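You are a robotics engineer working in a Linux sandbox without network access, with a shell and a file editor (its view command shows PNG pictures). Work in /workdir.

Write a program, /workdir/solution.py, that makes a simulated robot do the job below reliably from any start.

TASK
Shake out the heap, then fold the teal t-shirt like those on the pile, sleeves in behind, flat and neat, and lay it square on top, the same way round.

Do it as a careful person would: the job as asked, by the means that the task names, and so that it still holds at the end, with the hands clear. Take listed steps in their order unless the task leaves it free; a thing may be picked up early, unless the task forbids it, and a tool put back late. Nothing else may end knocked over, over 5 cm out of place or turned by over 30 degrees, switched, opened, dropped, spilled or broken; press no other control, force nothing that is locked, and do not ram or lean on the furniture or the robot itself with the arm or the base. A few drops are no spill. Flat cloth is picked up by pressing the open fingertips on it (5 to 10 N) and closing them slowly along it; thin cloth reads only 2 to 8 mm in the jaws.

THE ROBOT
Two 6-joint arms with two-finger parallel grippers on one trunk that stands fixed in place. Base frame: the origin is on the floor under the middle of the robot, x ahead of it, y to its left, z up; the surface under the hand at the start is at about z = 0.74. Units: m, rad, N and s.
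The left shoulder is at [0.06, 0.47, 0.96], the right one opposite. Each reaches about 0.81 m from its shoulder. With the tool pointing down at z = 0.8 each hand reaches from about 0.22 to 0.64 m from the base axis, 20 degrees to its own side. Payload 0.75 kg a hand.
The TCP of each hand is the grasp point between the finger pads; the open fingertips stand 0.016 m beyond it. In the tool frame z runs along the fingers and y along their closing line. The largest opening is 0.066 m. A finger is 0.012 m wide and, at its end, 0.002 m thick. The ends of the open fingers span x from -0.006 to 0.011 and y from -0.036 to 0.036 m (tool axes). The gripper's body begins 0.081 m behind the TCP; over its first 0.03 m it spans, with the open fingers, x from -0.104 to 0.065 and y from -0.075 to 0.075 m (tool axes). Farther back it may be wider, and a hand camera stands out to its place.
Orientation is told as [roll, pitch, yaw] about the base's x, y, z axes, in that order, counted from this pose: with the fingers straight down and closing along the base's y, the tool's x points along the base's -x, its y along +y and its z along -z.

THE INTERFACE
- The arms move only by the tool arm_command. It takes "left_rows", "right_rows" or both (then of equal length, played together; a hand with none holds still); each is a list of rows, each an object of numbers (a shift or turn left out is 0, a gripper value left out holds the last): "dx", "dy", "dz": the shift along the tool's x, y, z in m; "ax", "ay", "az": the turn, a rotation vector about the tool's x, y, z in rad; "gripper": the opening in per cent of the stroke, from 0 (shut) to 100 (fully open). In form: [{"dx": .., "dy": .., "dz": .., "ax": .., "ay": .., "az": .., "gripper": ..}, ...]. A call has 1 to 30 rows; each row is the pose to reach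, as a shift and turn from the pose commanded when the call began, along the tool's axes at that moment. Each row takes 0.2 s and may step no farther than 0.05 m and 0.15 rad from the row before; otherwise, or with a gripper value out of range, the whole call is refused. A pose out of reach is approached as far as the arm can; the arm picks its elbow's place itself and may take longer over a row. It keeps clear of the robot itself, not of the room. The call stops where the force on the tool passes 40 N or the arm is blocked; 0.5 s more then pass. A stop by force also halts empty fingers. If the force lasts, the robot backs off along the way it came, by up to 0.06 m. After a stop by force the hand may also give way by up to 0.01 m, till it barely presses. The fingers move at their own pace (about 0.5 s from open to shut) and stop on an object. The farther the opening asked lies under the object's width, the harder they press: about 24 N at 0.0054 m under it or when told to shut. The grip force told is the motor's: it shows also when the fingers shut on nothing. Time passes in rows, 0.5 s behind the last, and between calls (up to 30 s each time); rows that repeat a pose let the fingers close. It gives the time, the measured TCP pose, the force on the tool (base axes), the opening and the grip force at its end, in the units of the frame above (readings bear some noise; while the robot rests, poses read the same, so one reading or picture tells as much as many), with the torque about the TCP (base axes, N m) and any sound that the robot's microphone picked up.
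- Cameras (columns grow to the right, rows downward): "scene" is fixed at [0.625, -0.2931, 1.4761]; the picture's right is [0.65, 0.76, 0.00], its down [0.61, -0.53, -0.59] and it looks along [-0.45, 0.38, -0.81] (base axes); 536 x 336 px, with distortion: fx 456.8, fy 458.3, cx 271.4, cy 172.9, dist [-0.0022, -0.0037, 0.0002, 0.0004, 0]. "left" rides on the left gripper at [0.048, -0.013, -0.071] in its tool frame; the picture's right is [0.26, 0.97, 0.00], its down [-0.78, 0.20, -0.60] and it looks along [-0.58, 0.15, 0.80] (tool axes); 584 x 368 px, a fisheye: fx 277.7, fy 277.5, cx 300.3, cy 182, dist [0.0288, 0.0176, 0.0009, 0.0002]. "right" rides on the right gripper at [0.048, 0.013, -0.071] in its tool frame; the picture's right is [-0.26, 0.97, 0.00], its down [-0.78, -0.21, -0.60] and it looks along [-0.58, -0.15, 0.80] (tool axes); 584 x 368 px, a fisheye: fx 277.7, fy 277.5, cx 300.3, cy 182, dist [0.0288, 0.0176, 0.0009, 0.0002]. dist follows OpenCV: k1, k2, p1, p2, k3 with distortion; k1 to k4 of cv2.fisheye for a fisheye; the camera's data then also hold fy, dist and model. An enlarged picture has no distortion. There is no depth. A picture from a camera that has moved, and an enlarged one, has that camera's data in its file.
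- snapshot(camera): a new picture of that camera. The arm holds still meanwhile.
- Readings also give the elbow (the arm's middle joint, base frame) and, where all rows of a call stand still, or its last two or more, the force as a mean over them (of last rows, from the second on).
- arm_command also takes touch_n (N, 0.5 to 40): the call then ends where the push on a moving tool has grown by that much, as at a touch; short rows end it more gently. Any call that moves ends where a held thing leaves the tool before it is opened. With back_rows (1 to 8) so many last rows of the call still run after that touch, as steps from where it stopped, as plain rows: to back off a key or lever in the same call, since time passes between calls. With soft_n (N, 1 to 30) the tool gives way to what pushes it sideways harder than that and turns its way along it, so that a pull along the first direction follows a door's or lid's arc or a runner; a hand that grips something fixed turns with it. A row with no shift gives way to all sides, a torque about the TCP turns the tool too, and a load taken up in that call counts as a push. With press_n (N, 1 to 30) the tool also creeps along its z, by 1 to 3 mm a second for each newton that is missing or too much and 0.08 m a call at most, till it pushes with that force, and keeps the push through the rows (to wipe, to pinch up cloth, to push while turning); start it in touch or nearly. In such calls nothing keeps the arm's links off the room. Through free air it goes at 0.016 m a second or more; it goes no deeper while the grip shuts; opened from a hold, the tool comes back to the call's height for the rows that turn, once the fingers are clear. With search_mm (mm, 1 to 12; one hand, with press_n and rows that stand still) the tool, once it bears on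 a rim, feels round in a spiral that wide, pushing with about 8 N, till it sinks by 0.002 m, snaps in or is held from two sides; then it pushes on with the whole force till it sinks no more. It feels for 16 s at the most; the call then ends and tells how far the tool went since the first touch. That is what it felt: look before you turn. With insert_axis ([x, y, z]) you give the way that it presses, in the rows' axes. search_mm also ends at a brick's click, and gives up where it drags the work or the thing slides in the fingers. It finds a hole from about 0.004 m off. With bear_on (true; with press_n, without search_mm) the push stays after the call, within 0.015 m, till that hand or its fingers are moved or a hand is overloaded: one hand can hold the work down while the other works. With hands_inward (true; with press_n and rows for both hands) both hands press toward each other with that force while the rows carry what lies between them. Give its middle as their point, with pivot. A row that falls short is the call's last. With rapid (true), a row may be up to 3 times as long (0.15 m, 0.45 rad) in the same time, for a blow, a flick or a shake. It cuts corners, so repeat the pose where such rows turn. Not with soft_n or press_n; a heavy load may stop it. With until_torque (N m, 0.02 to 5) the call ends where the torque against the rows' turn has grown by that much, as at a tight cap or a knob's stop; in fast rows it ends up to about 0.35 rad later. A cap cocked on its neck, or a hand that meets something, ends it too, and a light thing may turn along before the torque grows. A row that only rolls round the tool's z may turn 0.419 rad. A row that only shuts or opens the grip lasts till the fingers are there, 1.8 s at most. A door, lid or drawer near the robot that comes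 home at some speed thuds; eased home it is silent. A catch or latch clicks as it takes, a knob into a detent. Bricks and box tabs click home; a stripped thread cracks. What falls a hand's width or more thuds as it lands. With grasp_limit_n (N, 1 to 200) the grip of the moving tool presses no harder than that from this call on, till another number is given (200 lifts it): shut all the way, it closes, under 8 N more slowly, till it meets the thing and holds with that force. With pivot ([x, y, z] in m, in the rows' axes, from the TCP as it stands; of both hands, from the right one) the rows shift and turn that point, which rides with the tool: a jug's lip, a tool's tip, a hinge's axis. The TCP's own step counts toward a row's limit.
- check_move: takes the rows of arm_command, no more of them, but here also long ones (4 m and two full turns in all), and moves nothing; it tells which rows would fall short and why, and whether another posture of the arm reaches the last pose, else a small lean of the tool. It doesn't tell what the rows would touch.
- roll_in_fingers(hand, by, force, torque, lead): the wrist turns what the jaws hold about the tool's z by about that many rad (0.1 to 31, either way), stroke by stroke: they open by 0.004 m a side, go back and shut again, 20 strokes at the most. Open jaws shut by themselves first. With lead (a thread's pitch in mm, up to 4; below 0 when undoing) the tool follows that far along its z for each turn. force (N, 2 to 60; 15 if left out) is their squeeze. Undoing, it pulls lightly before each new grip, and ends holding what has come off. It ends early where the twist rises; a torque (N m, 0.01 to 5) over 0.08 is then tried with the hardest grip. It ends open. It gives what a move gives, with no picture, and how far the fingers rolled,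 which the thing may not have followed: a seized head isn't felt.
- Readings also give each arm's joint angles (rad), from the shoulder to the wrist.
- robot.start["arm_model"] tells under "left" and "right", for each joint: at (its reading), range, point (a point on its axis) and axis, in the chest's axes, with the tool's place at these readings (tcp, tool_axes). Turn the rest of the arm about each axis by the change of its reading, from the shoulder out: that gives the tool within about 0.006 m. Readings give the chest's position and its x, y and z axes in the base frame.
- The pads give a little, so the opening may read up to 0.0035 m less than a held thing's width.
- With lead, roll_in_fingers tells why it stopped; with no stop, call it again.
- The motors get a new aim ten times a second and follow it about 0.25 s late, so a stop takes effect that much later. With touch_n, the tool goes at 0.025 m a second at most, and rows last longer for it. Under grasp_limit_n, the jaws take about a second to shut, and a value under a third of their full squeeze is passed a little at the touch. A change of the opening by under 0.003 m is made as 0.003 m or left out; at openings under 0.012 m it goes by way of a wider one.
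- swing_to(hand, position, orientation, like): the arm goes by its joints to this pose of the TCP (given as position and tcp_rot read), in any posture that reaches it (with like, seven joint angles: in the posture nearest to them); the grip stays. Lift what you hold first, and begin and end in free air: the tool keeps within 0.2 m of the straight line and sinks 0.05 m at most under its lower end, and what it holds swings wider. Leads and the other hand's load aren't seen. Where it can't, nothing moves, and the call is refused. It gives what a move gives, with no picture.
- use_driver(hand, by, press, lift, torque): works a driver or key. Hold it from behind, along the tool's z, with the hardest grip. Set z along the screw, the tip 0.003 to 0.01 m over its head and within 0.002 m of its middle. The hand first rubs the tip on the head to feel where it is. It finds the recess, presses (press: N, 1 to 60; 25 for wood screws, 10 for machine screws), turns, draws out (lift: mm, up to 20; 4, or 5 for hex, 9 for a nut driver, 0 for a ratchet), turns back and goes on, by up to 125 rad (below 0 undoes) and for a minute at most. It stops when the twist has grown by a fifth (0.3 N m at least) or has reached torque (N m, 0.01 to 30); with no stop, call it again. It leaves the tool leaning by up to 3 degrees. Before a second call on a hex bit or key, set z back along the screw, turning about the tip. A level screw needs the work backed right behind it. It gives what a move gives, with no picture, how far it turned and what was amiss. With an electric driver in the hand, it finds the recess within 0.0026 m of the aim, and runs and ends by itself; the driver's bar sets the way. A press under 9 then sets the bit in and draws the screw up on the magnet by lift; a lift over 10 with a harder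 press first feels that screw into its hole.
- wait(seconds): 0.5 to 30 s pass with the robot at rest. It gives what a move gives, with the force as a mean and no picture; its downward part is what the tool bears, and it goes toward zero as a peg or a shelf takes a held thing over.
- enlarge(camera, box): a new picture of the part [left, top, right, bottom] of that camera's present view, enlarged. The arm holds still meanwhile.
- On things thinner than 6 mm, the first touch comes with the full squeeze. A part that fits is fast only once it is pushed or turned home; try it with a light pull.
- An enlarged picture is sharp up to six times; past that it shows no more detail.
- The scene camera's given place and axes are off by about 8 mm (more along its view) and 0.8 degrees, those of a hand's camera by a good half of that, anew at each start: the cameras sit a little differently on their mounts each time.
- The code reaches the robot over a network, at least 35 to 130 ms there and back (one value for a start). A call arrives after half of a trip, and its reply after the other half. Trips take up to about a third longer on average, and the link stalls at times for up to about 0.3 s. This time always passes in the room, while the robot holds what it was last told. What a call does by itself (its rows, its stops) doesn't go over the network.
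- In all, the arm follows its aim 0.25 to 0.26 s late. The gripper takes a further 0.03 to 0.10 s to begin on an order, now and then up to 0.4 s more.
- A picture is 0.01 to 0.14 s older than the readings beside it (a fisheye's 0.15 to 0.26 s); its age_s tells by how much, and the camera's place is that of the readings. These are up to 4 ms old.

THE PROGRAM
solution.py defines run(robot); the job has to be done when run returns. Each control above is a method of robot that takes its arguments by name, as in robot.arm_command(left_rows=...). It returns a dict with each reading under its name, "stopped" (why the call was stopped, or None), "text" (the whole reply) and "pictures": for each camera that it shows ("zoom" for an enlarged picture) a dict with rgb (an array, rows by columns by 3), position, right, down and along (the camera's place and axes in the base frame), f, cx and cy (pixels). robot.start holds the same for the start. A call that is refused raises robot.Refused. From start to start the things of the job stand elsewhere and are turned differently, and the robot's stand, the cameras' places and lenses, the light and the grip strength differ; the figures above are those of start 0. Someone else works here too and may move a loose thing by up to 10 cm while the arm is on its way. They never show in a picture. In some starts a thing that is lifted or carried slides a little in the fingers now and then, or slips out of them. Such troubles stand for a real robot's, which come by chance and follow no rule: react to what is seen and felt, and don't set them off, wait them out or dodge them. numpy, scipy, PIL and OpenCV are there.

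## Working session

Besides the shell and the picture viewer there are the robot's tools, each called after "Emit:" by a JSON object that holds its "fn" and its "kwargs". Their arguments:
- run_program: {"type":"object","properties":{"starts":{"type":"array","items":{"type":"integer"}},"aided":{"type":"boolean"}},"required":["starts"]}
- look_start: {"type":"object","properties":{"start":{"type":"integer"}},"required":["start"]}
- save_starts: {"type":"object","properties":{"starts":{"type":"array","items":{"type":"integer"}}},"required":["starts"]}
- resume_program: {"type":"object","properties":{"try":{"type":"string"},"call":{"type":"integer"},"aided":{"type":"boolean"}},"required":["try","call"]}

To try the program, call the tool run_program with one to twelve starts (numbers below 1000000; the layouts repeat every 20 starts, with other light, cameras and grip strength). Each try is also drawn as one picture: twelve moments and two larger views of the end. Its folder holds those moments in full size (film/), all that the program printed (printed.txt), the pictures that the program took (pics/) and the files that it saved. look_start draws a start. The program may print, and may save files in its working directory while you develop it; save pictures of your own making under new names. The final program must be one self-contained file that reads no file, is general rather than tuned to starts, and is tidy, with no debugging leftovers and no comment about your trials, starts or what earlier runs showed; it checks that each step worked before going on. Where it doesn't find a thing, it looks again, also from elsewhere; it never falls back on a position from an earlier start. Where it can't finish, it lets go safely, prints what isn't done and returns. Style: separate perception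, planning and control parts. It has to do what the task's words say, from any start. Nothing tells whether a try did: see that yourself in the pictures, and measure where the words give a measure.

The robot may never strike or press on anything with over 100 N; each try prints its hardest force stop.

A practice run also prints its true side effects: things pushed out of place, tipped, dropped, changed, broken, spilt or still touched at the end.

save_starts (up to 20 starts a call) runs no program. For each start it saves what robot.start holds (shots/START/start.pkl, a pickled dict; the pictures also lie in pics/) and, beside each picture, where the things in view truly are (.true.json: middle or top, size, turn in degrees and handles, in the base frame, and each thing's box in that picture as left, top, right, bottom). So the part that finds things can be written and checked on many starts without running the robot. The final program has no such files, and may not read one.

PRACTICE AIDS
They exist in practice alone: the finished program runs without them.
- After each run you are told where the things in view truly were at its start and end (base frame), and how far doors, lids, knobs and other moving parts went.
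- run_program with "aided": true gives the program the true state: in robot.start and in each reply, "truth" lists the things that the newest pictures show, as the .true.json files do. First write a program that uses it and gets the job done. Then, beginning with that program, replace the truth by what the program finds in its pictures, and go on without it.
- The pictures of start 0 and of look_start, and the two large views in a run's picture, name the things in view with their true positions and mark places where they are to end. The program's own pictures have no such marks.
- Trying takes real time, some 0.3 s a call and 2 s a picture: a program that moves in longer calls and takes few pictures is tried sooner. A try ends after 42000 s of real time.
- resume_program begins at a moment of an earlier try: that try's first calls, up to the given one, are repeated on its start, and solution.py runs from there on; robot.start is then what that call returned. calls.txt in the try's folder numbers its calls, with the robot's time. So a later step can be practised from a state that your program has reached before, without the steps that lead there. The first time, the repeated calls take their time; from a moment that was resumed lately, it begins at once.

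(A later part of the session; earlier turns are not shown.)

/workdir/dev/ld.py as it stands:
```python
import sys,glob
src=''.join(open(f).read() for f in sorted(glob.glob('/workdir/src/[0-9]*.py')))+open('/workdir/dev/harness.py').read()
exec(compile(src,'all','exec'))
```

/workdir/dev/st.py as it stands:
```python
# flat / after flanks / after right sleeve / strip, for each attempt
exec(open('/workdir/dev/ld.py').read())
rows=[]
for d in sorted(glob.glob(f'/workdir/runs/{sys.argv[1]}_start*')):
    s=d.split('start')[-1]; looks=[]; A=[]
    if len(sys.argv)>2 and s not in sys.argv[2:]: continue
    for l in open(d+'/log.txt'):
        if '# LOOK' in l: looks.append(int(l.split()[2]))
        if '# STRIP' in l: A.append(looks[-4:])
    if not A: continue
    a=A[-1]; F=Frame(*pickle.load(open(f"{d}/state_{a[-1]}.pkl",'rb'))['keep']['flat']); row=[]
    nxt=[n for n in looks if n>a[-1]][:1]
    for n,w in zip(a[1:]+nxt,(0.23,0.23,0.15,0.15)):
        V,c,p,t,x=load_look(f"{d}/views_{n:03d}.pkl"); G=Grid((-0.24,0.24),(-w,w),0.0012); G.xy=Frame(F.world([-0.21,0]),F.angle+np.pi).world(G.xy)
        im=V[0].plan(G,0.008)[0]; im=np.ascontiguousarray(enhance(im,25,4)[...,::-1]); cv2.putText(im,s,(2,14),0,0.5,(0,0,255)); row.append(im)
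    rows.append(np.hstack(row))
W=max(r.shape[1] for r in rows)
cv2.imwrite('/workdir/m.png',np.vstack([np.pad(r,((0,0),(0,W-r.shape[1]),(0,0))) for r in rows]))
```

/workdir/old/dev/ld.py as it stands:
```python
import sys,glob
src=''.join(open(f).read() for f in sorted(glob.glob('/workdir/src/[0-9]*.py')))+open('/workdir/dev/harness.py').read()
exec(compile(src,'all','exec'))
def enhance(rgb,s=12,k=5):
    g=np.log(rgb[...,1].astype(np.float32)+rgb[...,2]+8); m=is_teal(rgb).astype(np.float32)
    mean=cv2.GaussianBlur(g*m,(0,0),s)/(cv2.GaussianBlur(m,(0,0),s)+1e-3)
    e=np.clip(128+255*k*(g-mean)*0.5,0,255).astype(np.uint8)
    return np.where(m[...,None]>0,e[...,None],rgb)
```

View /workdir/m.png

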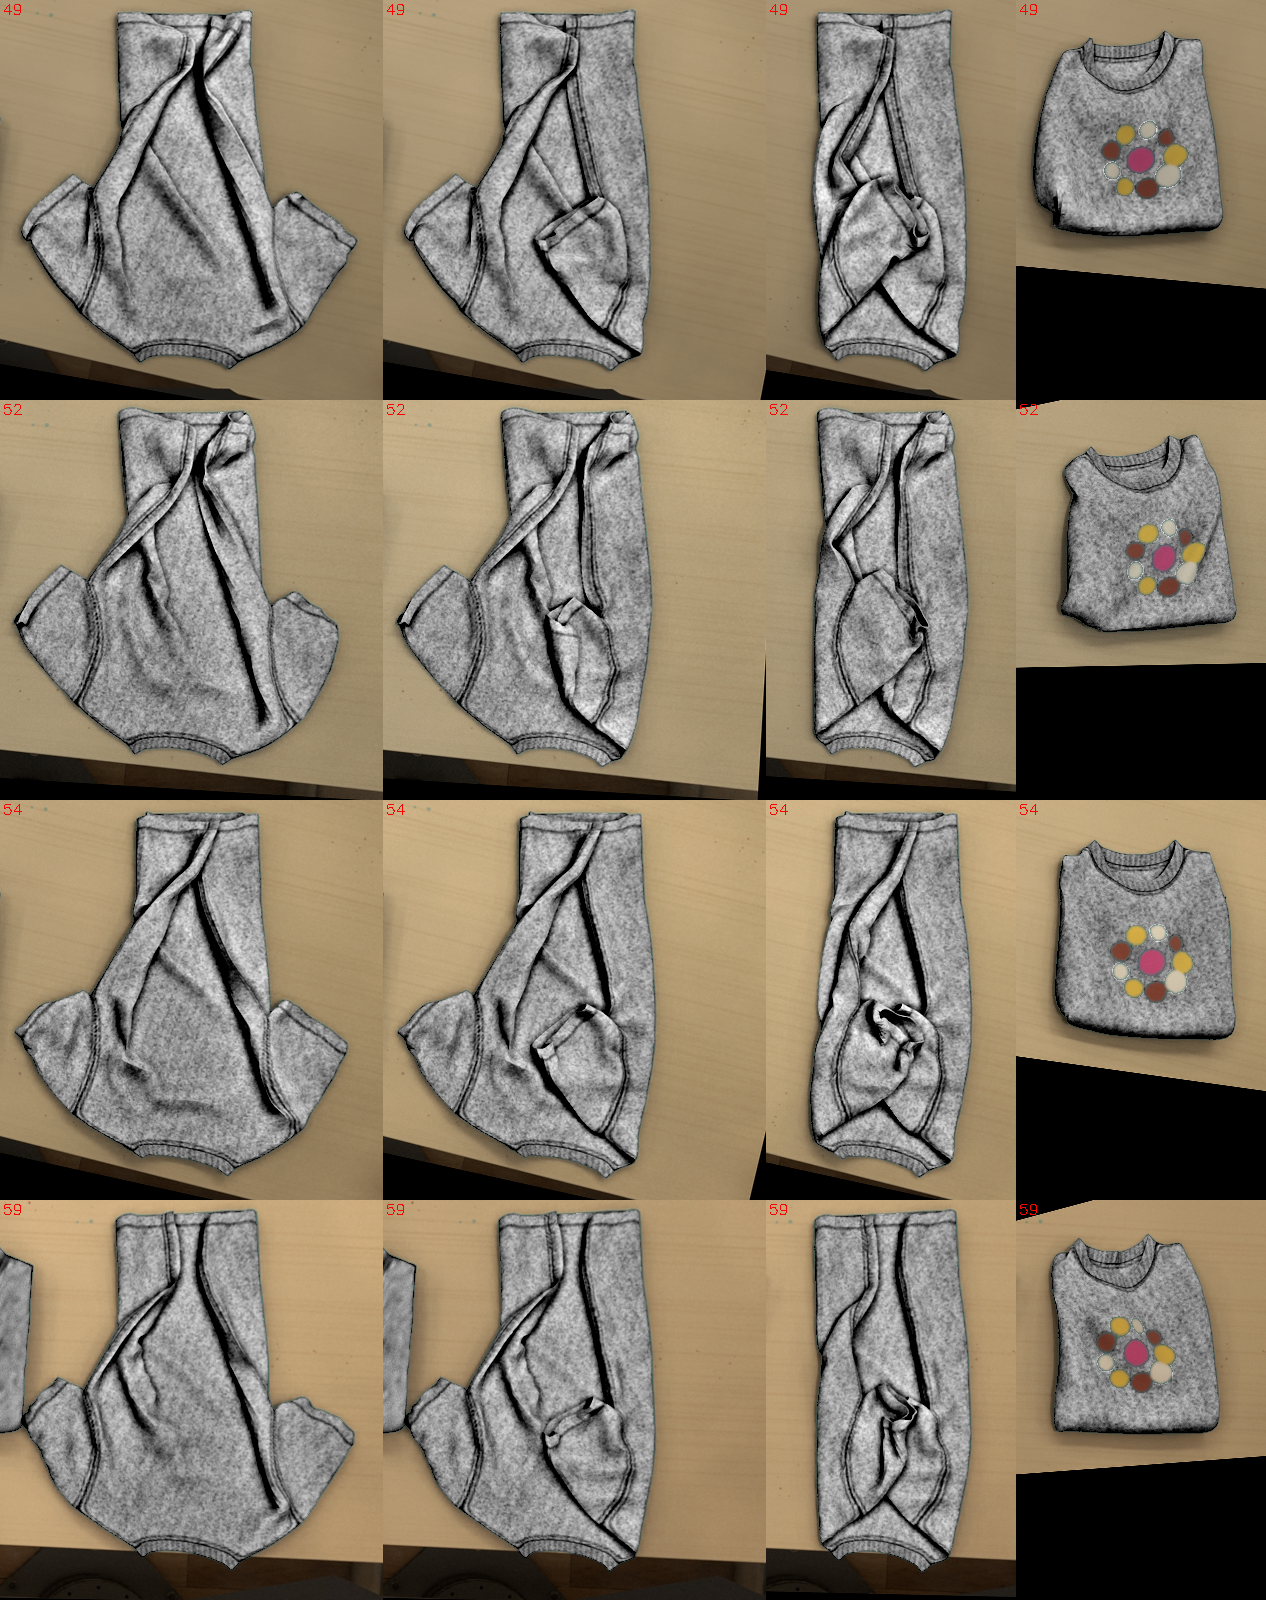

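```bash
cd /workdir && sed -i 's/im=V\[0\].plan/im=V[int(os.environ.get("CAM",0))].plan/' dev/st.py && CAM=1 python3 dev/st.py 052 49 53 56 58 && echo ok
```

```text
ok
```

View /workdir/m.png

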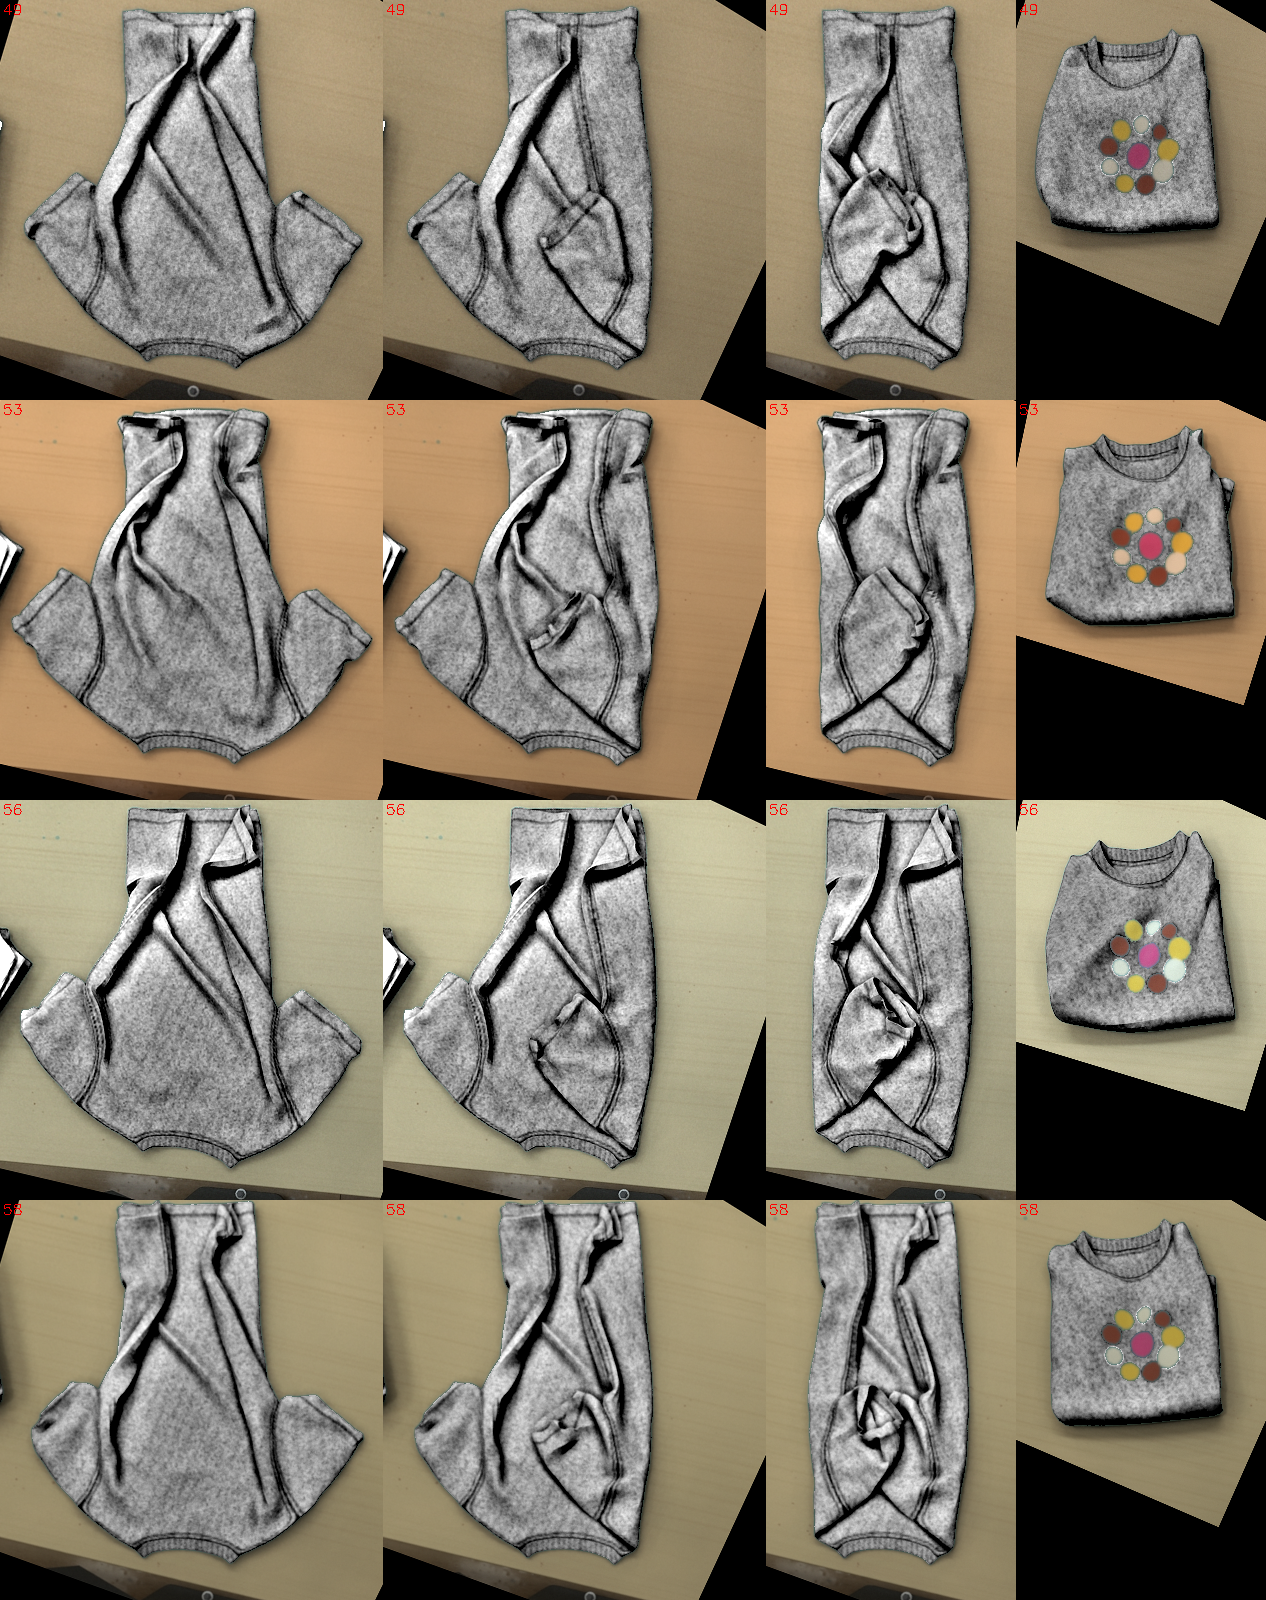

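```bash
cd /workdir && grep -n -A12 "^def plan_flank" old/v048/30_plan.py | head -32; grep -n -A8 "^def plan_sleeve" old/v048/30_plan.py; cat dev/v51.py 2>/dev/null; sed -n '/# CLAMP/,$p' runs/052_start50/log.txt | cut -c1-330 | head -24
```

```text
266:def plan_flank(cloth, frame, side, pile):
267-    """Rolls the lower flank of one side onto the back, as near to the hem as the hand reaches."""
268-    for ahead in np.arange(-0.385, -0.3, 0.005):
269-        edges = cloth.edges(frame, ahead - 0.005, ahead + 0.005)
270-        middle, left = (edges[1] + edges[-1]) / 2, edges[side] - 0.008 * side
271-        start, end = frame.world([ahead, left]), frame.world([ahead, 2 * middle + side * (pile.width + VARIANT["flank"]) - left])
272-        if distance_from_shoulder(hand_for(side), end) < 0.73:
273-            with contextlib.suppress(Trouble):
274-                return Stroke(hand_for(side), start, frame, low_arc(start, end, 0.04, 0.015), 0.006)
275-    raise Trouble("a side of the shirt is out of reach")
276-
277-
278-def plan_sleeve(cloth, frame, side, pile):
278:def plan_sleeve(cloth, frame, side, pile):
279-    """Rolls the shoulder and sleeve of one side onto the back."""
280-    start = side_grip(cloth, side, cloth.edge_grip(cuff_corner(cloth, frame, side), 0.011), pile)
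281-    ahead, left = frame.local(start)
282-    end = frame.world([ahead + 0.015, side * (pile.width + VARIANT["sleeve"]) - left])
283-    return Stroke(hand_for(side), start, frame, low_arc(start, end, 0.06, 0.025), 0.022)
284-
285-
286-class Strip(Frame):
def vary(n):
    VARIANT.update([dict(pinch=-0.36,flank=-0.01),dict(pinch=-0.335,flank=-0.01),dict(pinch=-0.31,flank=-0.01)][n%3])
    Job.SLACKS=(0.0,); LIMIT[0]=60*60
  # CLAMP [-1.741, 0.85, 0.16] [[0.049, 0.048], [0.049, -0.047]] True
523 arm_command t=766.1 real=1 rapid=True | l n=7 [0.5805, 0.0617, 0.8642] F=[-0.4, 0.4, 0.6] w=0.055 | r n=7 [0.5956, -0.117, 0.8557] F=[0.4, 0.2, 0.3] w=0.0546 
524 arm_command t=767.5 real=3  | l n=3 [0.5789, 0.0633, 0.7788] F=[-4.5, 2.1, 1.4] w=0.055 | r n=3 [0.5997, -0.1165, 0.7735] F=[-4.0, -2.5, 4.0] w=0.0542 
525 arm_command t=768.3 real=4  | l n=1 [0.5815, 0.0613, 0.7769] F=[-7.6, 5.6, 7.9] w=0.0552 | r n=1 [0.6038, -0.1141, 0.7729] F=[-5.0, -2.2, 8.8] w=0.0538 
526 arm_command t=769.7 real=8  | l n=3 [0.5886, 0.0342, 0.7783] F=[-1.9, 1.9, 4.1] w=0.0547 | r n=3 [0.6139, -0.0834, 0.7742] F=[-4.3, -2.8, 4.1] w=0.0545 
527 arm_command t=771.0 real=8  | l n=6 [0.5832, 0.0328, 0.7775] F=[-5.4, 3.1, 1.7] w=0.0448 | r n=6 [0.6136, -0.0835, 0.7703] F=[1.2, 0.8, 7.0] w=0.0442 left hand out of reach, approached as far as the arm can: row 1 (row 1: joint 2 at its end (1 is at the shoulder); short by 0.004 m and 0.035 rad)
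  # clamped True [0.0448, 0.0442]
528 arm_command t=773.4 real=13  | l n=9 [0.4945, 0.0181, 0.9748] F=[0.4, -0.2, -1.3] w=0.0448 | r n=9 [0.5142, -0.1078, 0.9631] F=[3.0, 1.9, -0.1] w=0.0454 
529 arm_command t=776.7 real=2  | l n=13 [0.2736, 0.1918, 0.9804] F=[2.2, -0.6, -0.2] w=0.0448 | r n=13 [0.326, 0.0896, 0.9777] F=[-1.0, -1.7, 0.6] w=0.0454 
530 arm_command t=780.1 real=2  | l n=14 [0.397, 0.2712, 0.8137] F=[-1.2, 0.0, 1.0] w=0.0448 | r n=14 [0.4404, 0.1632, 0.8165] F=[0.7, 0.1, 0.8] w=0.0454 
531 arm_command t=782.3 real=2  | l n=8 [0.3601, 0.3439, 0.8862] F=[1.6, -0.7, -1.2] w=0.0349 | r n=8 [0.4196, 0.0821, 0.8773] F=[2.6, 3.7, -2.1] w=0.0353 
532 arm_command t=784.7 real=1 rapid=True | l n=9 [0.2756, 0.2078, 1.4151] F=[-0.2, 1.1, -3.1] w=0.0658 | r n=9 [0.2543, -0.2022, 1.3997] F=[-1.1, 0.1, -3.7] w=0.0659 
533 snapshot t=784.7 real=1 camera=left 
534 snapshot t=784.7 real=1 camera=right 
535 enlarge t=784.7 real=1 camera=left box=[210, 189, 409, 368] 2.42 times; it has an f, cx and cy of its own
536 enlarge t=784.7 real=1 camera=right box=[189, 50, 361, 192] 3.04 times; it has an f, cx and cy of its own
  # LOOK 536 area 0.0293 pile [0.37, 0.186, 33.857, 0.207, 0.172, 0.032] truth [0.29, 0.781, [0.641, 0.023, 0.742]] [([0.378, 0.185], -58.0), ([0.383, 0.191], -60.0)] rss 219
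  # PACKET [0.368, 0.18, 33.346, 0.197, 0.153] fill 0.968 out 0.002 print 0.001 collar [0.893, 0.004] crease 0.4 wmax 0.158 overhang 0.017
  # PUSH left [0.124, 0.083, -0.989] [0.254, 0.108] [0.368, 0.185] [0.097, 0.065]
537 arm_command t=787.8 real=1 rapid=True | l n=6 [0.2458, 0.0965, 0.9018] F=[-0.4, 0.3, -0.1] w=0.0658 
538 arm_command t=789.4 real=1  | l n=5 [0.2488, 0.1008, 0.7703] F=[0.7, -0.8, 1.0] w=0.0658 
539 arm_command t=790.2 real=0  | l n=1 [0.2495, 0.1003, 0.7633] F=[-0.7, -0.4, 1.4] w=0.0658 
540 arm_command t=791.2 real=1  | l n=2 [0.2751, 0.1176, 0.7615] F=[0.5, -2.1, 0.3] w=0.0658 
541 arm_command t=792.2 real=1  | l n=2 [0.2997, 0.1322, 0.7646] F=[2.0, -2.6, -2.3] w=0.0658 
```

```bash
cd /workdir && cat src/10_kin.py | sed -n '60,153p'; sed -n '/# CLAMP/,$p' runs/052_start50/log.txt | grep -E '# (PUSH|LOOK|PACKET)' | cut -c1-250
```

```text
    return np.array([[c, -s, 0], [s, c, 0], [0, 0, 1]])


def rot_about(vector):
    return cv2.Rodrigues(np.asarray(vector, float))[0]


def rot_vector(matrix):
    return Rotation.from_matrix(matrix).as_rotvec()


def tool_axes(yaw, lean=0.0):
    """Fingers down, leaning toward the heading yaw, closing level and across it."""
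    return rot_z(yaw) @ rot_y(-lean) @ TOOL_DOWN


class Linkage:
    """Kinematics of one arm. A pose is the place of the fingertips and the tool axes."""

    UPPER, CRANK, FOREARM, HAND = 0.3, 0.06, 0.3, 0.1997 + TIP
    JOINTS = [0, 1, 3, 4, 5, 6]  # the readings that belong to real joints
    LOW = np.array([-2.9, -1.7, 0.5, -2.6, 0.12, -2.95])
    HIGH = np.array([2.9, 1.19, 3.0, 2.6, 2.08, 2.95])

    def __init__(self, hand):
        self.sense = -1.0 if hand == "left" else 1.0
        self.shoulder = np.array([0.06, -0.47 * self.sense, 0.96])

    def frames(self, q):
        """Elbow, wrist, fingertips and tool axes at the joint angles q."""
        upper = rot_z(self.sense * q[0]) @ rot_y(q[1])
        elbow = self.shoulder + upper @ [self.CRANK, 0, self.UPPER]
        fore = upper @ rot_y(q[2])
        wrist = elbow + fore[:, 2] * self.FOREARM
        axes = fore @ rot_z(self.sense * q[3]) @ rot_y(q[4]) @ rot_z(self.sense * q[5])
        return elbow, wrist, wrist + axes[:, 2] * self.HAND, axes

    def forward(self, q):
        return self.frames(q)[2:]

    def inverse(self, position, axes):
        w = position - axes[:, 2] * self.HAND - self.shoulder
        upper, crank = np.hypot(self.UPPER, self.CRANK), np.arctan2(self.CRANK, self.UPPER)
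        cosine = (w @ w - upper ** 2 - self.FOREARM ** 2) / (2 * upper * self.FOREARM)
        bend = np.arccos(np.clip(cosine, -1, 1))
        rise = np.arctan2(np.hypot(w[0], w[1]), w[2]) - np.arctan2(
            self.FOREARM * np.sin(bend), upper + self.FOREARM * np.cos(bend))
        yaw = heading(w)
        m = (rot_z(yaw) @ rot_y(rise + bend)).T @ axes
        return np.array([self.sense * yaw, rise - crank, bend + crank,
                         self.sense * np.arctan2(m[1, 2], m[0, 2]),
                         np.arccos(np.clip(m[2, 2], -1, 1)),
                         self.sense * np.arctan2(m[2, 1], -m[2, 0])])

    def reaches(self, position, axes):
        q = self.inverse(position, axes)
        return bool(np.all(q > self.LOW) and np.all(q < self.HIGH))

    def lean_to_reach(self, position, axes):
        """The tool axes, leaned away from the shoulder just as far as the position needs."""
        least_bend = self.LOW[2] + np.interp(position[2] - TABLE_Z, [0.1, 0.3], [0.0, 0.35])

        def stretched(candidate):
            q = self.inverse(position, candidate)
            return q[2] < least_bend or q[1] > self.HIGH[1] or q[4] > self.HIGH[4]

        if not stretched(axes):
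            return axes
        outward = unit(position - self.shoulder)
        turn = unit(np.cross(axes[:, 2], outward)) * np.arccos(axes[:, 2] @ outward)
        low, high = 0.0, next((share for share in np.arange(0.1, 0.95, 0.1)
                               if not stretched(rot_about(turn * share) @ axes)), 0.7)
        for _ in range(8):
            middle = (low + high) / 2
            low, high = (middle, high) if stretched(rot_about(turn * middle) @ axes) else (low, middle)
        return rot_about(turn * high) @ axes

    def give(self, point):
        """How far the fingertips at this point of the table yield to each newton from below."""
        return 0.0042 * float(np.sum((point - self.shoulder[:2]) ** 2))

    def sag(self, q):
        """How far the soft shoulder and elbow yield to the weight of the arm."""
        elbow, wrist, tip, _ = self.frames(q)
        outward = np.append(direction(self.sense * q[0]), 0)
        levers = np.array([(self.shoulder + elbow) / 2, (elbow + wrist) / 2,
                           wrist + 0.417 * (tip - wrist)]) @ outward
        weights = np.array([7.8, 5.9, 7.4])
        at_shoulder = weights @ (levers - self.shoulder @ outward)
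        at_elbow = weights[1:] @ (levers[1:] - elbow @ outward)
        return np.array([0, 0.0034 * at_shoulder, 0.0022 * at_elbow, 0, 0, 0])


LINKAGE = {hand: Linkage(hand) for hand in HANDS}
  # LOOK 536 area 0.0293 pile [0.37, 0.186, 33.857, 0.207, 0.172, 0.032] truth [0.29, 0.781, [0.641, 0.023, 0.742]] [([0.378, 0.185], -58.0), ([0.383, 0.191], -60.0)] rss 219
  # PACKET [0.368, 0.18, 33.346, 0.197, 0.153] fill 0.968 out 0.002 print 0.001 collar [0.893, 0.004] crease 0.4 wmax 0.158 overhang 0.017
  # PUSH left [0.124, 0.083, -0.989] [0.254, 0.108] [0.368, 0.185] [0.097, 0.065]
  # LOOK 550 area 0.0299 pile [0.467, 0.251, 33.857, 0.207, 0.172, 0.032] truth [0.29, 0.781, [0.641, 0.023, 0.742]] [([0.475, 0.239], -58.0), ([0.47, 0.242], -59.0)] rss 219
  # PACKET [0.458, 0.231, 32.654, 0.203, 0.153] fill 0.966 out 0.002 print 0.001 collar [0.982, 0.0] crease 0.3 wmax 0.157 overhang 0.027
  # PUSH left [0.364, 0.238, -0.9] [0.343, 0.161] [0.371, 0.179] [0.011, 0.007]
  # LOOK 561 area 0.0299 pile [0.471, 0.244, 33.166, 0.207, 0.172, 0.032] truth [0.29, 0.781, [0.641, 0.023, 0.742]] [([0.475, 0.239], -58.0), ([0.47, 0.242], -59.0)] rss 219
  # PACKET [0.458, 0.231, 32.668, 0.203, 0.153] fill 0.965 out 0.002 print 0.001 collar [0.983, 0.001] crease 0.3 wmax 0.157 overhang 0.024
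  # PUSH left [0.364, 0.238, -0.9] [0.344, 0.161] [0.371, 0.179] [0.011, 0.007]
  # LOOK 572 area 0.0298 pile [0.471, 0.244, 33.179, 0.207, 0.172, 0.032] truth [0.29, 0.781, [0.641, 0.023, 0.742]] [([0.475, 0.239], -58.0), ([0.47, 0.242], -59.0)] rss 219
  # PACKET [0.458, 0.231, 32.647, 0.202, 0.153] fill 0.966 out 0.002 print 0.001 collar [0.98, 0.0] crease 0.2 wmax 0.157 overhang 0.024
  # PUSH left [0.364, 0.238, -0.9] [0.344, 0.161] [0.371, 0.179] [0.011, 0.007]
  # LOOK 583 area 0.0299 pile [0.471, 0.244, 33.159, 0.207, 0.172, 0.032] truth [0.29, 0.781, [0.641, 0.023, 0.742]] [([0.475, 0.239], -58.0), ([0.47, 0.242], -59.0)] rss 219
  # PACKET [0.458, 0.231, 32.687, 0.202, 0.153] fill 0.966 out 0.002 print 0.001 collar [0.978, 0.002] crease 0.6 wmax 0.157 overhang 0.024
```

```bash
cd /workdir && sed -n '/# CLAMP/,$p' runs/052_start54/log.txt | cut -c1-220 | head -12; echo; sed -n '/# TAKEOFF/,$p' runs/052_start54/log.txt | cut -c1-200 | head -24; echo; tac runs/052_start55/log.txt | sed '/# HALVE/q' | tac | cut -c1-330 | head -14
```

```text
  # CLAMP [-1.3, 1.059, 0.159] [[0.048, 0.057], [0.048, -0.057]] True
262 arm_command t=368.0 real=2 rapid=True | l n=7 [0.5349, 0.0337, 0.855] F=[0.0, -0.5, 0.8] w=0.0551 | r n=7 [0.5647, -0.1521, 0.8384] F=[0.9, 0.2, -0.4] w=0.0553 
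263 arm_command t=369.2 real=5  | l n=3 [0.5387, 0.0335, 0.7748] F=[-1.1, 1.6, 1.8] w=0.0551 | r n=3 [0.5637, -0.1532, 0.7699] F=[-11.9, -7.1, 13.5] w=0.0549 
264 arm_command t=370.0 real=5  | l n=1 [0.5395, 0.0327, 0.7744] F=[-10.3, 10.7, 13.1] w=0.0554 
265 arm_command t=371.2 real=13  | l n=3 [0.5555, 0.0028, 0.7836] F=[-3.9, 3.6, 1.9] w=0.0551 | r n=3 [0.5743, -0.1221, 0.7752] F=[-3.1, -0.7, 0.4] w=0.0553 
266 arm_command t=373.1 real=31  | l n=6 [0.556, 0.0045, 0.7723] F=[-4.6, 4.0, 1.8] w=0.0058 | r n=6 [0.577, -0.1208, 0.7596] F=[-2.9, -1.6, 1.8] w=0.0142 
  # clamped True [0.0058, 0.0142]
267 arm_command t=375.8 real=48  | l n=10 [0.4602, -0.0083, 0.987] F=[1.3, -1.9, -1.6] w=0.0052 | r n=10 [0.4844, -0.1432, 0.9736] F=[2.1, 2.8, -1.6] w=0.0076 
268 arm_command t=379.2 real=52  | l n=14 [0.3252, 0.2757, 0.9871] F=[2.4, -2.9, -0.6] w=0.0052 | r n=14 [0.337, 0.1324, 0.9763] F=[-1.6, -1.5, -1.6] w=0.0076 
269 arm_command t=382.4 real=52  | l n=13 [0.4574, 0.2997, 0.8182] F=[-2.3, 0.4, 1.4] w=0.0052 | r n=13 [0.4701, 0.1518, 0.8162] F=[0.0, 0.4, 0.6] w=0.0074 
270 arm_command t=384.6 real=19  | l n=8 [0.4272, 0.3729, 0.8886] F=[1.7, 0.1, -0.5] w=0.0353 | r n=8 [0.4353, 0.0795, 0.8799] F=[1.8, 3.5, -1.6] w=0.0355 
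271 arm_command t=387.1 real=2 rapid=True | l n=9 [0.2766, 0.2024, 1.4179] F=[-0.6, -0.2, -2.6] w=0.0661 | r n=9 [0.2522, -0.2128, 1.3883] F=[-0.9, -0.1, -4.0] w=0.0661 

  # TAKEOFF
295 arm_command t=405.6 real=2 rapid=True | l n=7 [0.4125, 0.2303, 0.8789] F=[0.4, -0.4, 0.5] w=0.0326 
296 arm_command t=406.6 real=8  | l n=2 [0.4123, 0.2319, 0.8205] F=[0.2, 0.2, 0.9] w=0.0326 
297 arm_command t=407.4 real=18  | l n=1 [0.4132, 0.2318, 0.8138] F=[0.9, 0.1, 1.7] w=0.0326 
298 arm_command t=408.2 real=18  | l n=1 [0.4133, 0.2315, 0.8096] F=[1.5, 0.9, 6.2] w=0.0326 
299 arm_command t=409.9 real=41 grasp_limit_n=25 | l n=1 [0.4129, 0.2311, 0.8093] F=[0.0, 0.4, 7.0] w=0.0049 
  # pinched [([0.412, 0.239, 0.793], [0.0, 0.4, 7.0], 0.0049)]
300 arm_command t=413.9 real=59  | l n=16 [0.4025, 0.2337, 1.2625] F=[2.0, -0.5, 1.1] w=0.0047 
301 arm_command t=418.1 real=66  | l n=18 [0.4487, -0.0778, 0.8245] F=[-4.1, 5.5, 0.1] w=0.0047 
302 arm_command t=420.5 real=28  | l n=9 [0.4462, -0.0746, 0.9591] F=[5.3, -6.3, 1.1] w=0.0661 
303 arm_command t=423.0 real=2 rapid=True | l n=9 [0.2841, 0.1971, 1.4153] F=[1.5, -1.6, 2.7] w=0.0661 | r n=9 [0.2522, -0.2129, 1.3885] F=[0.1, -0.5, -3.2] w=0.0661 
304 snapshot t=423.0 real=1 camera=left 
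305 snapshot t=423.0 real=1 camera=right 
306 arm_command t=424.5 real=1 rapid=True | l n=3 [0.285, 0.1975, 1.4152] F=[2.3, -0.9, 3.6] w=0.0661 | r n=3 [0.2522, -0.2129, 1.3885] F=[-0.5, -0.4, -4.3] w=0.0661 
307 snapshot t=424.5 real=1 camera=left 
308 snapshot t=424.5 real=1 camera=right 
309 enlarge t=424.5 real=1 camera=left box=[200, 222, 381, 368] 2.68 times; it has an f, cx and cy of its own
310 enlarge t=424.5 real=1 camera=right box=[204, 44, 354, 153] 3.49 times; it has an f, cx and cy of its own
  # LOOK 310 area 0.0288 pile [0.408, 0.249, 10.112, 0.211, 0.174, 0.04] truth [0.17, 0.826, [0.498, -0.081, 0.76]] [([0.413, 0.244], -81.0), ([0.426, 0.252], -81.0)] rss 219
  # PACKET [0.4, 0.238, 10.308, 0.2, 0.147] fill 0.977 out 0.003 print 0.001 collar [0.738, 0.002] crease 0.5 wmax 0.152 overhang 0.025
  # TAKEOFF
311 arm_command t=427.4 real=2 rapid=True | l n=7 [0.4039, 0.2303, 0.8758] F=[0.8, 0.0, 1.3] w=0.0335 
312 arm_command t=428.4 real=1  | l n=2 [0.4036, 0.2313, 0.8161] F=[0.3, -0.3, 1.1] w=0.0335 
313 arm_command t=429.2 real=1  | l n=1 [0.4039, 0.2309, 0.8093] F=[-0.3, -0.2, 1.0] w=0.0335 

  # HALVE {'left': 0.07570725736937407, 'right': 0.06614528788283157}
465 arm_command t=662.8 real=2 rapid=True | l n=9 [0.331, 0.0734, 0.8973] F=[0.6, -0.6, 0.1] w=0.066 | r n=9 [0.3511, -0.1693, 0.8876] F=[0.4, -0.4, 0.9] w=0.066 
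466 arm_command t=663.6 real=1 rapid=True | l n=1 [0.2935, 0.0298, 0.821] F=[-1.6, 0.9, 0.0] w=0.033 | r n=1 [0.3074, -0.1284, 0.8143] F=[-0.1, 1.5, -0.3] w=0.033 
467 arm_command t=664.8 real=6  | l n=3 [0.2952, 0.0259, 0.7625] F=[-0.4, 0.3, 1.8] w=0.033 | r n=3 [0.3057, -0.1283, 0.7583] F=[-0.4, 0.0, 2.4] w=0.033 
468 arm_command t=665.6 real=11  | l n=1 [0.2969, 0.0233, 0.7601] F=[-1.8, 3.6, 8.8] w=0.0327 | r n=1 [0.3061, -0.1262, 0.7565] F=[-2.2, -2.1, 9.9] w=0.0327 
469 arm_command t=671.2 real=83 grasp_limit_n=25 | l n=1 [0.2994, 0.021, 0.7601] F=[-0.9, 1.9, 6.8] w=0.0043 | r n=1 [0.3092, -0.1256, 0.7567] F=[0.5, -0.1, 6.3] w=0.0056 
  # pinched [([0.303, 0.011, 0.748], [-0.9, 1.9, 6.8], 0.0043), ([0.319, -0.118, 0.747], [0.5, -0.1, 6.3], 0.0056)]
470 arm_command t=672.5 real=17  STOP=stopped in row 4 (left hand): the held thing left the tool; the commanded pose is now the measured one | l n=8 [0.3037, 0.0391, 0.8444] F=[-0.6, -0.1, -2.1] w=0.0 | r n=8 [0.3174, -0.1419, 0.8399] F=[1.4, 0.9, -2.3] w=0.005 stopped in row 4 (left hand): the held thing left the tool; the comm
  # TROUBLE <run_path>.Trouble: an arm was stopped on its way
471 arm_command t=673.5 real=11  | l n=1 [0.3042, 0.039, 0.8446] F=[-0.4, 0.0, 0.4] w=0.0399 | r n=1 [0.3163, -0.1423, 0.84] F=[-1.4, -1.4, 0.1] w=0.0399 
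472 arm_command t=674.7 real=1  | l n=3 [0.3038, 0.041, 0.9142] F=[-0.3, -0.5, -1.2] w=0.0399 | r n=3 [0.3161, -0.1452, 0.9113] F=[0.7, 0.1, -1.7] w=0.0399 
  # END 674.7 [{'name': 'teal t-shirt', 'centre': [0.446, -0.061, 0.748], 'corners': [[0.252, -0.019, 0.747], [0.271, -0.177, 0.75], [0.671, -0.088, 0.742], [0.641, 0.058, 0.744]], 'top_z': 0.771, 'own_corners': [[0.652, -0.005, 0.75], [0.647, -0.041, 0.756], [0.363, -0.053, 0.75], [0.383, -0.088, 0.767]], 'lies_open': 0.5, 'nec
```

```bash
cd /workdir && for s in 49 51 56 59; do echo == $s; grep -B9 'TROUBLE' runs/052_start$s/log.txt | cut -c1-235 | sed 's/arm_command //; s/real=[0-9]* //'; done
```

```text
== 49
  # SHIRT flat False hem False yoke False up False smooth False sleeves [0.0, 0.0] score 0.61 [0.34, 0.64, 0.103, -0.068, 0.295, -0.7] [0.469, -0.461] met [0.367, 0.5, 0.429] 0.1 0.119 [0.466, -0.531, -1.626] hemc [[0.432, -0.505], [0.
  # LAY ends {'left': [0.398, -0.11], 'right': [0.426, -0.509]} [0.069, 0.0, 1.0, 0.55, -0.107] [-1.043, 0.194]
319 t=481.0 rapid=True | l n=9 [0.4002, -0.0998, 0.8145] F=[-2.5, 3.9, 0.9] w=0.033 | r n=9 [0.4256, -0.516, 0.8163] F=[0.2, -0.1, 0.4] w=0.0324 
320 t=482.2  | l n=3 [0.4036, -0.1028, 0.7626] F=[-3.3, 5.7, 5.8] w=0.0327 | r n=3 [0.4246, -0.5159, 0.7585] F=[-1.4, 0.1, 9.3] w=0.0327 
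321 t=487.8 grasp_limit_n=25 | l n=1 [0.4047, -0.1048, 0.7623] F=[-0.6, -2.1, 5.8] w=0.0042 | r n=1 [0.4254, -0.5141, 0.7585] F=[-1.1, 0.6, 12.3] w=0.0027 
  # pinched [([0.405, -0.115, 0.747], [-0.6, -2.1, 5.8], 0.0042), ([0.426, -0.514, 0.742], [-1.1, 0.6, 12.3], 0.0027)]
322 t=490.2 rapid=True | l n=9 [0.4224, 0.1042, 1.2045] F=[3.4, -3.9, 2.5] w=0.0036 | r n=9 [0.4255, -0.3148, 1.2051] F=[-0.7, 0.0, -3.0] w=0.0024 
323 t=491.2  | l n=2 [0.4203, 0.1112, 1.2025] F=[2.4, -3.7, 2.1] w=0.0036 | r n=2 [0.4251, -0.3199, 1.2032] F=[2.7, 2.4, 1.9] w=0.0024 
324 t=493.6 touch_n=4 STOP=stopped in row 4 (right hand): the force on the tool changed by as much as was asked; the commanded pose now lies on the row's line, as far along as the tool got | l n=4 [0.4126, 0.1391, 1
  # TROUBLE <run_path>.Trouble: the cloth is not in the fingers
== 51
  # LAY ends {'left': [0.501, -0.093], 'right': [0.411, -0.504]} [-0.214, 0.0, 1.0, 0.55, -0.09] [-0.907, -0.096]
74 t=118.0 rapid=True | l n=9 [0.4731, -0.0992, 0.8274] F=[-1.3, 1.8, 0.4] w=0.033 | r n=9 [0.4078, -0.5057, 0.8082] F=[0.4, 0.4, 0.3] w=0.033 
75 t=119.3  | l n=3 [0.4731, -0.0994, 0.7628] F=[-3.1, 4.0, 3.4] w=0.033 | r n=3 [0.4065, -0.5053, 0.7596] F=[-2.9, 1.4, 16.8] w=0.033 
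76 t=120.1  | l n=1 [0.4752, -0.1033, 0.7615] F=[-1.2, -1.2, 7.6] w=0.033 
77 t=125.8 grasp_limit_n=25 | l n=1 [0.4732, -0.1053, 0.7615] F=[2.1, -3.6, 8.3] w=0.0077 | r n=1 [0.4088, -0.5028, 0.7594] F=[-1.5, 2.8, 18.1] w=0.0027 
  # pinched [([0.49, -0.105, 0.75], [2.1, -3.6, 8.3], 0.0077), ([0.417, -0.5, 0.743], [-1.5, 2.8, 18.1], 0.0027)]
78 t=128.3 rapid=True | l n=9 [0.418, 0.1205, 1.2101] F=[-0.4, -1.2, -0.6] w=0.0063 | r n=9 [0.4247, -0.3103, 1.2008] F=[-2.7, -0.7, -3.7] w=0.0027 
79 t=129.3  | l n=2 [0.4151, 0.1281, 1.213] F=[3.5, -3.9, 2.2] w=0.0063 | r n=2 [0.4251, -0.3139, 1.2] F=[3.9, 3.3, 2.9] w=0.0027 
80 t=131.6 touch_n=4 STOP=stopped in row 3 (left hand): the held thing left the tool; the commanded pose is now the measured one | l n=4 [0.4164, 0.1617, 1.2138] F=[1.1, -0.5, 0.7] w=0.0 | r n=4 [0.4288, -0.3474, 1.
  # TROUBLE <run_path>.Trouble: the cloth is not in the fingers
--
  # LAY ends {'left': [0.397, -0.076], 'right': [0.416, -0.497]} [0.046, 0.0, 1.0, 0.55, -0.09] [-0.718, 0.225]
240 t=405.2 rapid=True | l n=8 [0.3862, -0.0836, 0.8168] F=[-2.1, 4.7, 0.7] w=0.033 | r n=8 [0.4132, -0.5075, 0.8183] F=[0.8, 1.2, 0.7] w=0.033 
241 t=406.5  | l n=3 [0.3881, -0.085, 0.7602] F=[-2.6, 4.4, 6.0] w=0.033 | r n=3 [0.412, -0.5074, 0.7595] F=[0.5, -0.7, 2.5] w=0.033 
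242 t=407.3  | r n=1 [0.4124, -0.5075, 0.7589] F=[-1.7, 0.0, 10.6] w=0.033 
243 t=413.0 grasp_limit_n=25 | l n=1 [0.3881, -0.0876, 0.7603] F=[-3.4, 4.2, 5.9] w=0.0037 | r n=1 [0.4146, -0.5042, 0.7586] F=[-1.9, 1.8, 12.0] w=0.0032 
  # pinched [([0.397, -0.084, 0.744], [-3.4, 4.2, 5.9], 0.0037), ([0.423, -0.501, 0.742], [-1.9, 1.8, 12.0], 0.0032)]
244 t=415.5 rapid=True | l n=9 [0.4216, 0.1222, 1.2022] F=[2.1, -2.7, 1.5] w=0.0027 | r n=9 [0.4248, -0.3127, 1.2077] F=[-3.2, -1.6, -2.9] w=0.003 
245 t=416.6  | l n=2 [0.4215, 0.1293, 1.2039] F=[2.8, -3.7, 2.3] w=0.003 | r n=2 [0.4255, -0.316, 1.2052] F=[3.1, 1.8, 2.5] w=0.003 
246 t=420.0 touch_n=4 STOP=stopped in row 4 (left hand): the held thing left the tool; the commanded pose is now the measured one | l n=4 [0.4217, 0.1799, 1.2088] F=[1.6, -0.7, 1.1] w=0.0 | r n=4 [0.4239, -0.3692, 1
  # TROUBLE <run_path>.Trouble: the cloth is not in the fingers
== 56
  # LOOK 242 area 0.0418 pile [0.42, 0.279, -21.47, 0.212, 0.173, 0.034] truth [0.3, 0.779, [0.625, -0.031, 0.751]] [([0.426, 0.275], -112.0), ([0.435, 0.279], -114.0)] rss 219
  # SHIRT flat False hem False yoke False up True smooth False sleeves [0.0, 0.0] score 0.2 [0.442, 0.011, 0.0, -0.7, 0.565, -0.124] [0.468, 0.058] met [0.0, 0.429, 0.786] 0.0 0.208 [0.415, 0.274, 1.748] hemc None
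  # HANG [[0.416, 0.038], [0.444, -0.146], [0.627, -0.1]]
243 t=352.7 rapid=True | r n=7 [0.4284, 0.0299, 0.8194] F=[-3.9, -5.5, -0.3] w=0.0331 
244 t=354.0  | r n=3 [0.4306, 0.0314, 0.765] F=[-0.6, -0.8, 5.6] w=0.0331 
245 t=359.7 grasp_limit_n=25 | r n=1 [0.4309, 0.0318, 0.7641] F=[-0.1, -0.6, 7.1] w=0.0008 
  # pinched [([0.429, 0.039, 0.748], [-0.1, -0.6, 7.1], 0.0008)]
246 t=362.2 rapid=True | r n=9 [0.4158, -0.121, 1.4015] F=[2.5, 2.1, 4.0] w=0.0 
247 t=365.0 rapid=True | r n=8 [0.4184, -0.1193, 1.4023] F=[-3.2, -1.4, -3.2] w=0.0 
  # TROUBLE <run_path>.Trouble: the cloth is not in the fingers
--
301 t=446.3 rapid=True | l n=8 [0.3501, 0.0271, 0.8178] F=[-1.0, 0.9, 1.2] w=0.0331 | r n=8 [0.3004, -0.2835, 0.8141] F=[1.0, 0.0, 0.3] w=0.0328 
302 t=447.6  | l n=3 [0.3511, 0.0252, 0.7607] F=[-0.2, 1.0, 6.3] w=0.0331 | r n=3 [0.3002, -0.2828, 0.7593] F=[-0.4, -0.3, 8.3] w=0.0328 
303 t=453.2 grasp_limit_n=25 | l n=1 [0.3481, 0.0217, 0.7603] F=[-2.1, 0.5, 6.5] w=0.0004 | r n=1 [0.2998, -0.2805, 0.7586] F=[-0.9, 0.3, 6.3] w=0.002 
304 t=454.1 rapid=True | l n=1 [0.3521, 0.0235, 0.8154] F=[0.5, -1.2, -0.6] w=0.0433 
305 t=455.3  | l n=3 [0.3525, 0.0207, 0.7612] F=[-1.4, 1.0, 5.8] w=0.0433 
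306 t=457.4 grasp_limit_n=25 | l n=1 [0.3506, 0.0192, 0.7604] F=[-1.5, 0.8, 4.1] w=0.0 
307 t=458.3 rapid=True | l n=1 [0.3581, 0.0184, 0.8175] F=[-0.1, -0.4, -0.7] w=0.0495 
308 t=459.6  | l n=3 [0.3576, 0.0167, 0.7609] F=[-1.6, 2.2, 8.1] w=0.0495 
309 t=461.8 grasp_limit_n=25 | l n=1 [0.3545, 0.0135, 0.7601] F=[-2.5, 0.8, 5.0] w=0.0 
  # TROUBLE <run_path>.Trouble: the cloth could not be pinched
== 59
151 t=232.1 grasp_limit_n=25 | l n=1 [0.6078, 0.1411, 0.7579] F=[-5.0, 1.8, 6.7] w=0.0 | r n=1 [0.6371, -0.1691, 0.7575] F=[-6.8, -1.2, 7.5] w=0.0 
152 t=233.6 rapid=True | l n=1 [0.6048, 0.1455, 0.8227] F=[-1.2, 0.2, -1.7] w=0.0432 | r n=1 [0.6319, -0.1756, 0.8145] F=[-0.8, -0.4, -1.2] w=0.0436 
153 t=234.9  | l n=3 [0.6067, 0.1427, 0.7649] F=[0.8, -0.4, 1.1] w=0.0432 | r n=3 [0.634, -0.1746, 0.7585] F=[-5.4, -3.1, 2.4] w=0.0436 
154 t=235.8  | l n=1 [0.6071, 0.1427, 0.7606] F=[-5.0, 3.1, 5.2] w=0.0432 | r n=1 [0.6368, -0.1729, 0.7583] F=[-8.4, -4.2, 7.7] w=0.0436 
155 t=237.8 grasp_limit_n=25 | l n=1 [0.6066, 0.1389, 0.7607] F=[-1.0, -0.2, 5.1] w=0.0 | r n=1 [0.6336, -0.1622, 0.7577] F=[-1.8, 0.4, 5.1] w=0.0 
156 t=238.8 rapid=True | l n=1 [0.6005, 0.1427, 0.8229] F=[0.5, -0.3, -1.2] w=0.0502 | r n=1 [0.629, -0.1711, 0.8191] F=[5.6, 2.8, -1.2] w=0.0495 
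157 t=240.0  | l n=3 [0.6021, 0.1423, 0.7623] F=[-1.2, 1.4, 1.2] w=0.0502 | r n=3 [0.6287, -0.1713, 0.7581] F=[-5.2, -2.7, 2.7] w=0.0495 
158 t=240.9  | l n=1 [0.6042, 0.1402, 0.7603] F=[-4.2, 3.4, 4.9] w=0.0502 | r n=1 [0.6308, -0.1695, 0.7581] F=[-8.1, -4.2, 8.6] w=0.0495 
159 t=243.2 grasp_limit_n=25 | l n=1 [0.6037, 0.1363, 0.7602] F=[-0.3, -1.4, 2.5] w=0.0026 | r n=1 [0.6276, -0.1575, 0.7576] F=[-2.2, 1.9, 10.4] w=0.0 
  # TROUBLE <run_path>.Trouble: the cloth could not be pinched
```

```bash
cd /workdir && grep -E '# (LOOK|LAY|TROUBLE|SHIRT)' runs/052_start59/log.txt | grep -B4 -A3 TROUBLE | cut -c1-300; grep -E '# (LOOK|LAY|TROUBLE|SHIRT)' runs/052_start56/log.txt | grep -B3 -A3 'could not be p' | cut -c1-300
```

```text
  # LAY shoulders {'left': [0.521, 0.035], 'right': [0.28, 0.052]} [-1.642, 0.06, -1.0, 0.288, -0.037] [-1.356, 0.272]
  # LOOK 147 area 0.1052 pile [0.471, 0.304, 0.029, 0.21, 0.173, 0.036] truth [0.72, 0.777, [0.358, -0.027, 0.749]] [([0.475, 0.303], -90.0), ([0.486, 0.306], -92.0)] rss 219
  # SHIRT flat True hem True yoke False up False smooth False sleeves [0.006, 0.344] score 0.79 [0.031, 0.325, 0.249, -0.243, 0.631, -0.207] [0.28, -0.033] met [0.767, 0.571, 0.0] 0.34 0.275 [0.275, -0.056, -2.963] hemc [[0.617, -0.13], [0.592, 0.123]]
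  # LAY hem {'left': [0.593, 0.119], 'right': [0.616, -0.126]} [0.092, 0.06, 1.0, 0.652, -0.015] [-0.583, 0.554]
  # TROUBLE <run_path>.Trouble: the cloth could not be pinched
  # LOOK 166 area 0.1045 pile [0.471, 0.304, -0.161, 0.21, 0.173, 0.036] truth [0.73, 0.777, [0.364, -0.024, 0.751]] [([0.475, 0.303], -90.0), ([0.486, 0.306], -92.0)] rss 219
  # SHIRT flat True hem True yoke False up False smooth False sleeves [0.977, 0.0] score 0.73 [-0.006, 0.419, 0.238, -0.254, 0.525, -0.189] [0.286, -0.024] met [0.967, 0.381, 0.0] 0.14 0.274 [0.282, 0.058, 2.935] hemc [[0.618, -0.125], [0.599, 0.127]]
  # LAY hem {'left': [0.597, 0.124], 'right': [0.62, -0.119]} [0.094, 0.06, 1.0, 0.652, -0.015] [-0.572, 0.559]
  # LOOK 300 area 0.1008 pile [0.42, 0.28, -21.493, 0.212, 0.173, 0.034] truth [0.7, 0.783, [0.491, -0.163, 0.749]] [([0.426, 0.275], -112.0), ([0.435, 0.279], -114.0)] rss 219
  # SHIRT flat False hem False yoke False up True smooth False sleeves [0.191, 0.793] score -0.01 [0.036, 0.006, 0.0, -0.233, 0.513, -0.335] [0.586, -0.118] met [0.0, 1.0, 1.0] 0.15 0.316 [0.713, -0.177, -0.135] hemc [[0.292, -0.266], [0.338, 0.022]]
  # LAY hem {'left': [0.338, 0.022], 'right': [0.292, -0.266]} [-0.159, 0.08, 1.0, 0.653, -0.022] [-1.016, 0.422]
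  # TROUBLE <run_path>.Trouble: the cloth could not be pinched
  # LOOK 316 area 0.1011 pile [0.42, 0.28, -21.489, 0.212, 0.173, 0.034] truth [0.7, 0.783, [0.491, -0.162, 0.749]] [([0.426, 0.275], -112.0), ([0.435, 0.279], -114.0)] rss 219
  # SHIRT flat False hem False yoke False up True smooth False sleeves [0.185, 0.805] score 0.02 [-0.023, 0.201, 0.424, -0.281, 0.323, -0.628] [0.584, -0.151] met [0.0, 1.0, 1.0] 0.16 0.305 [0.711, -0.18, -0.143] hemc [[0.276, -0.263], [0.331, 0.014]]
  # LAY hem {'left': [0.331, 0.014], 'right': [0.276, -0.263]} [-0.194, 0.08, 1.0, 0.653, -0.022] [-0.735, 0.464]
```

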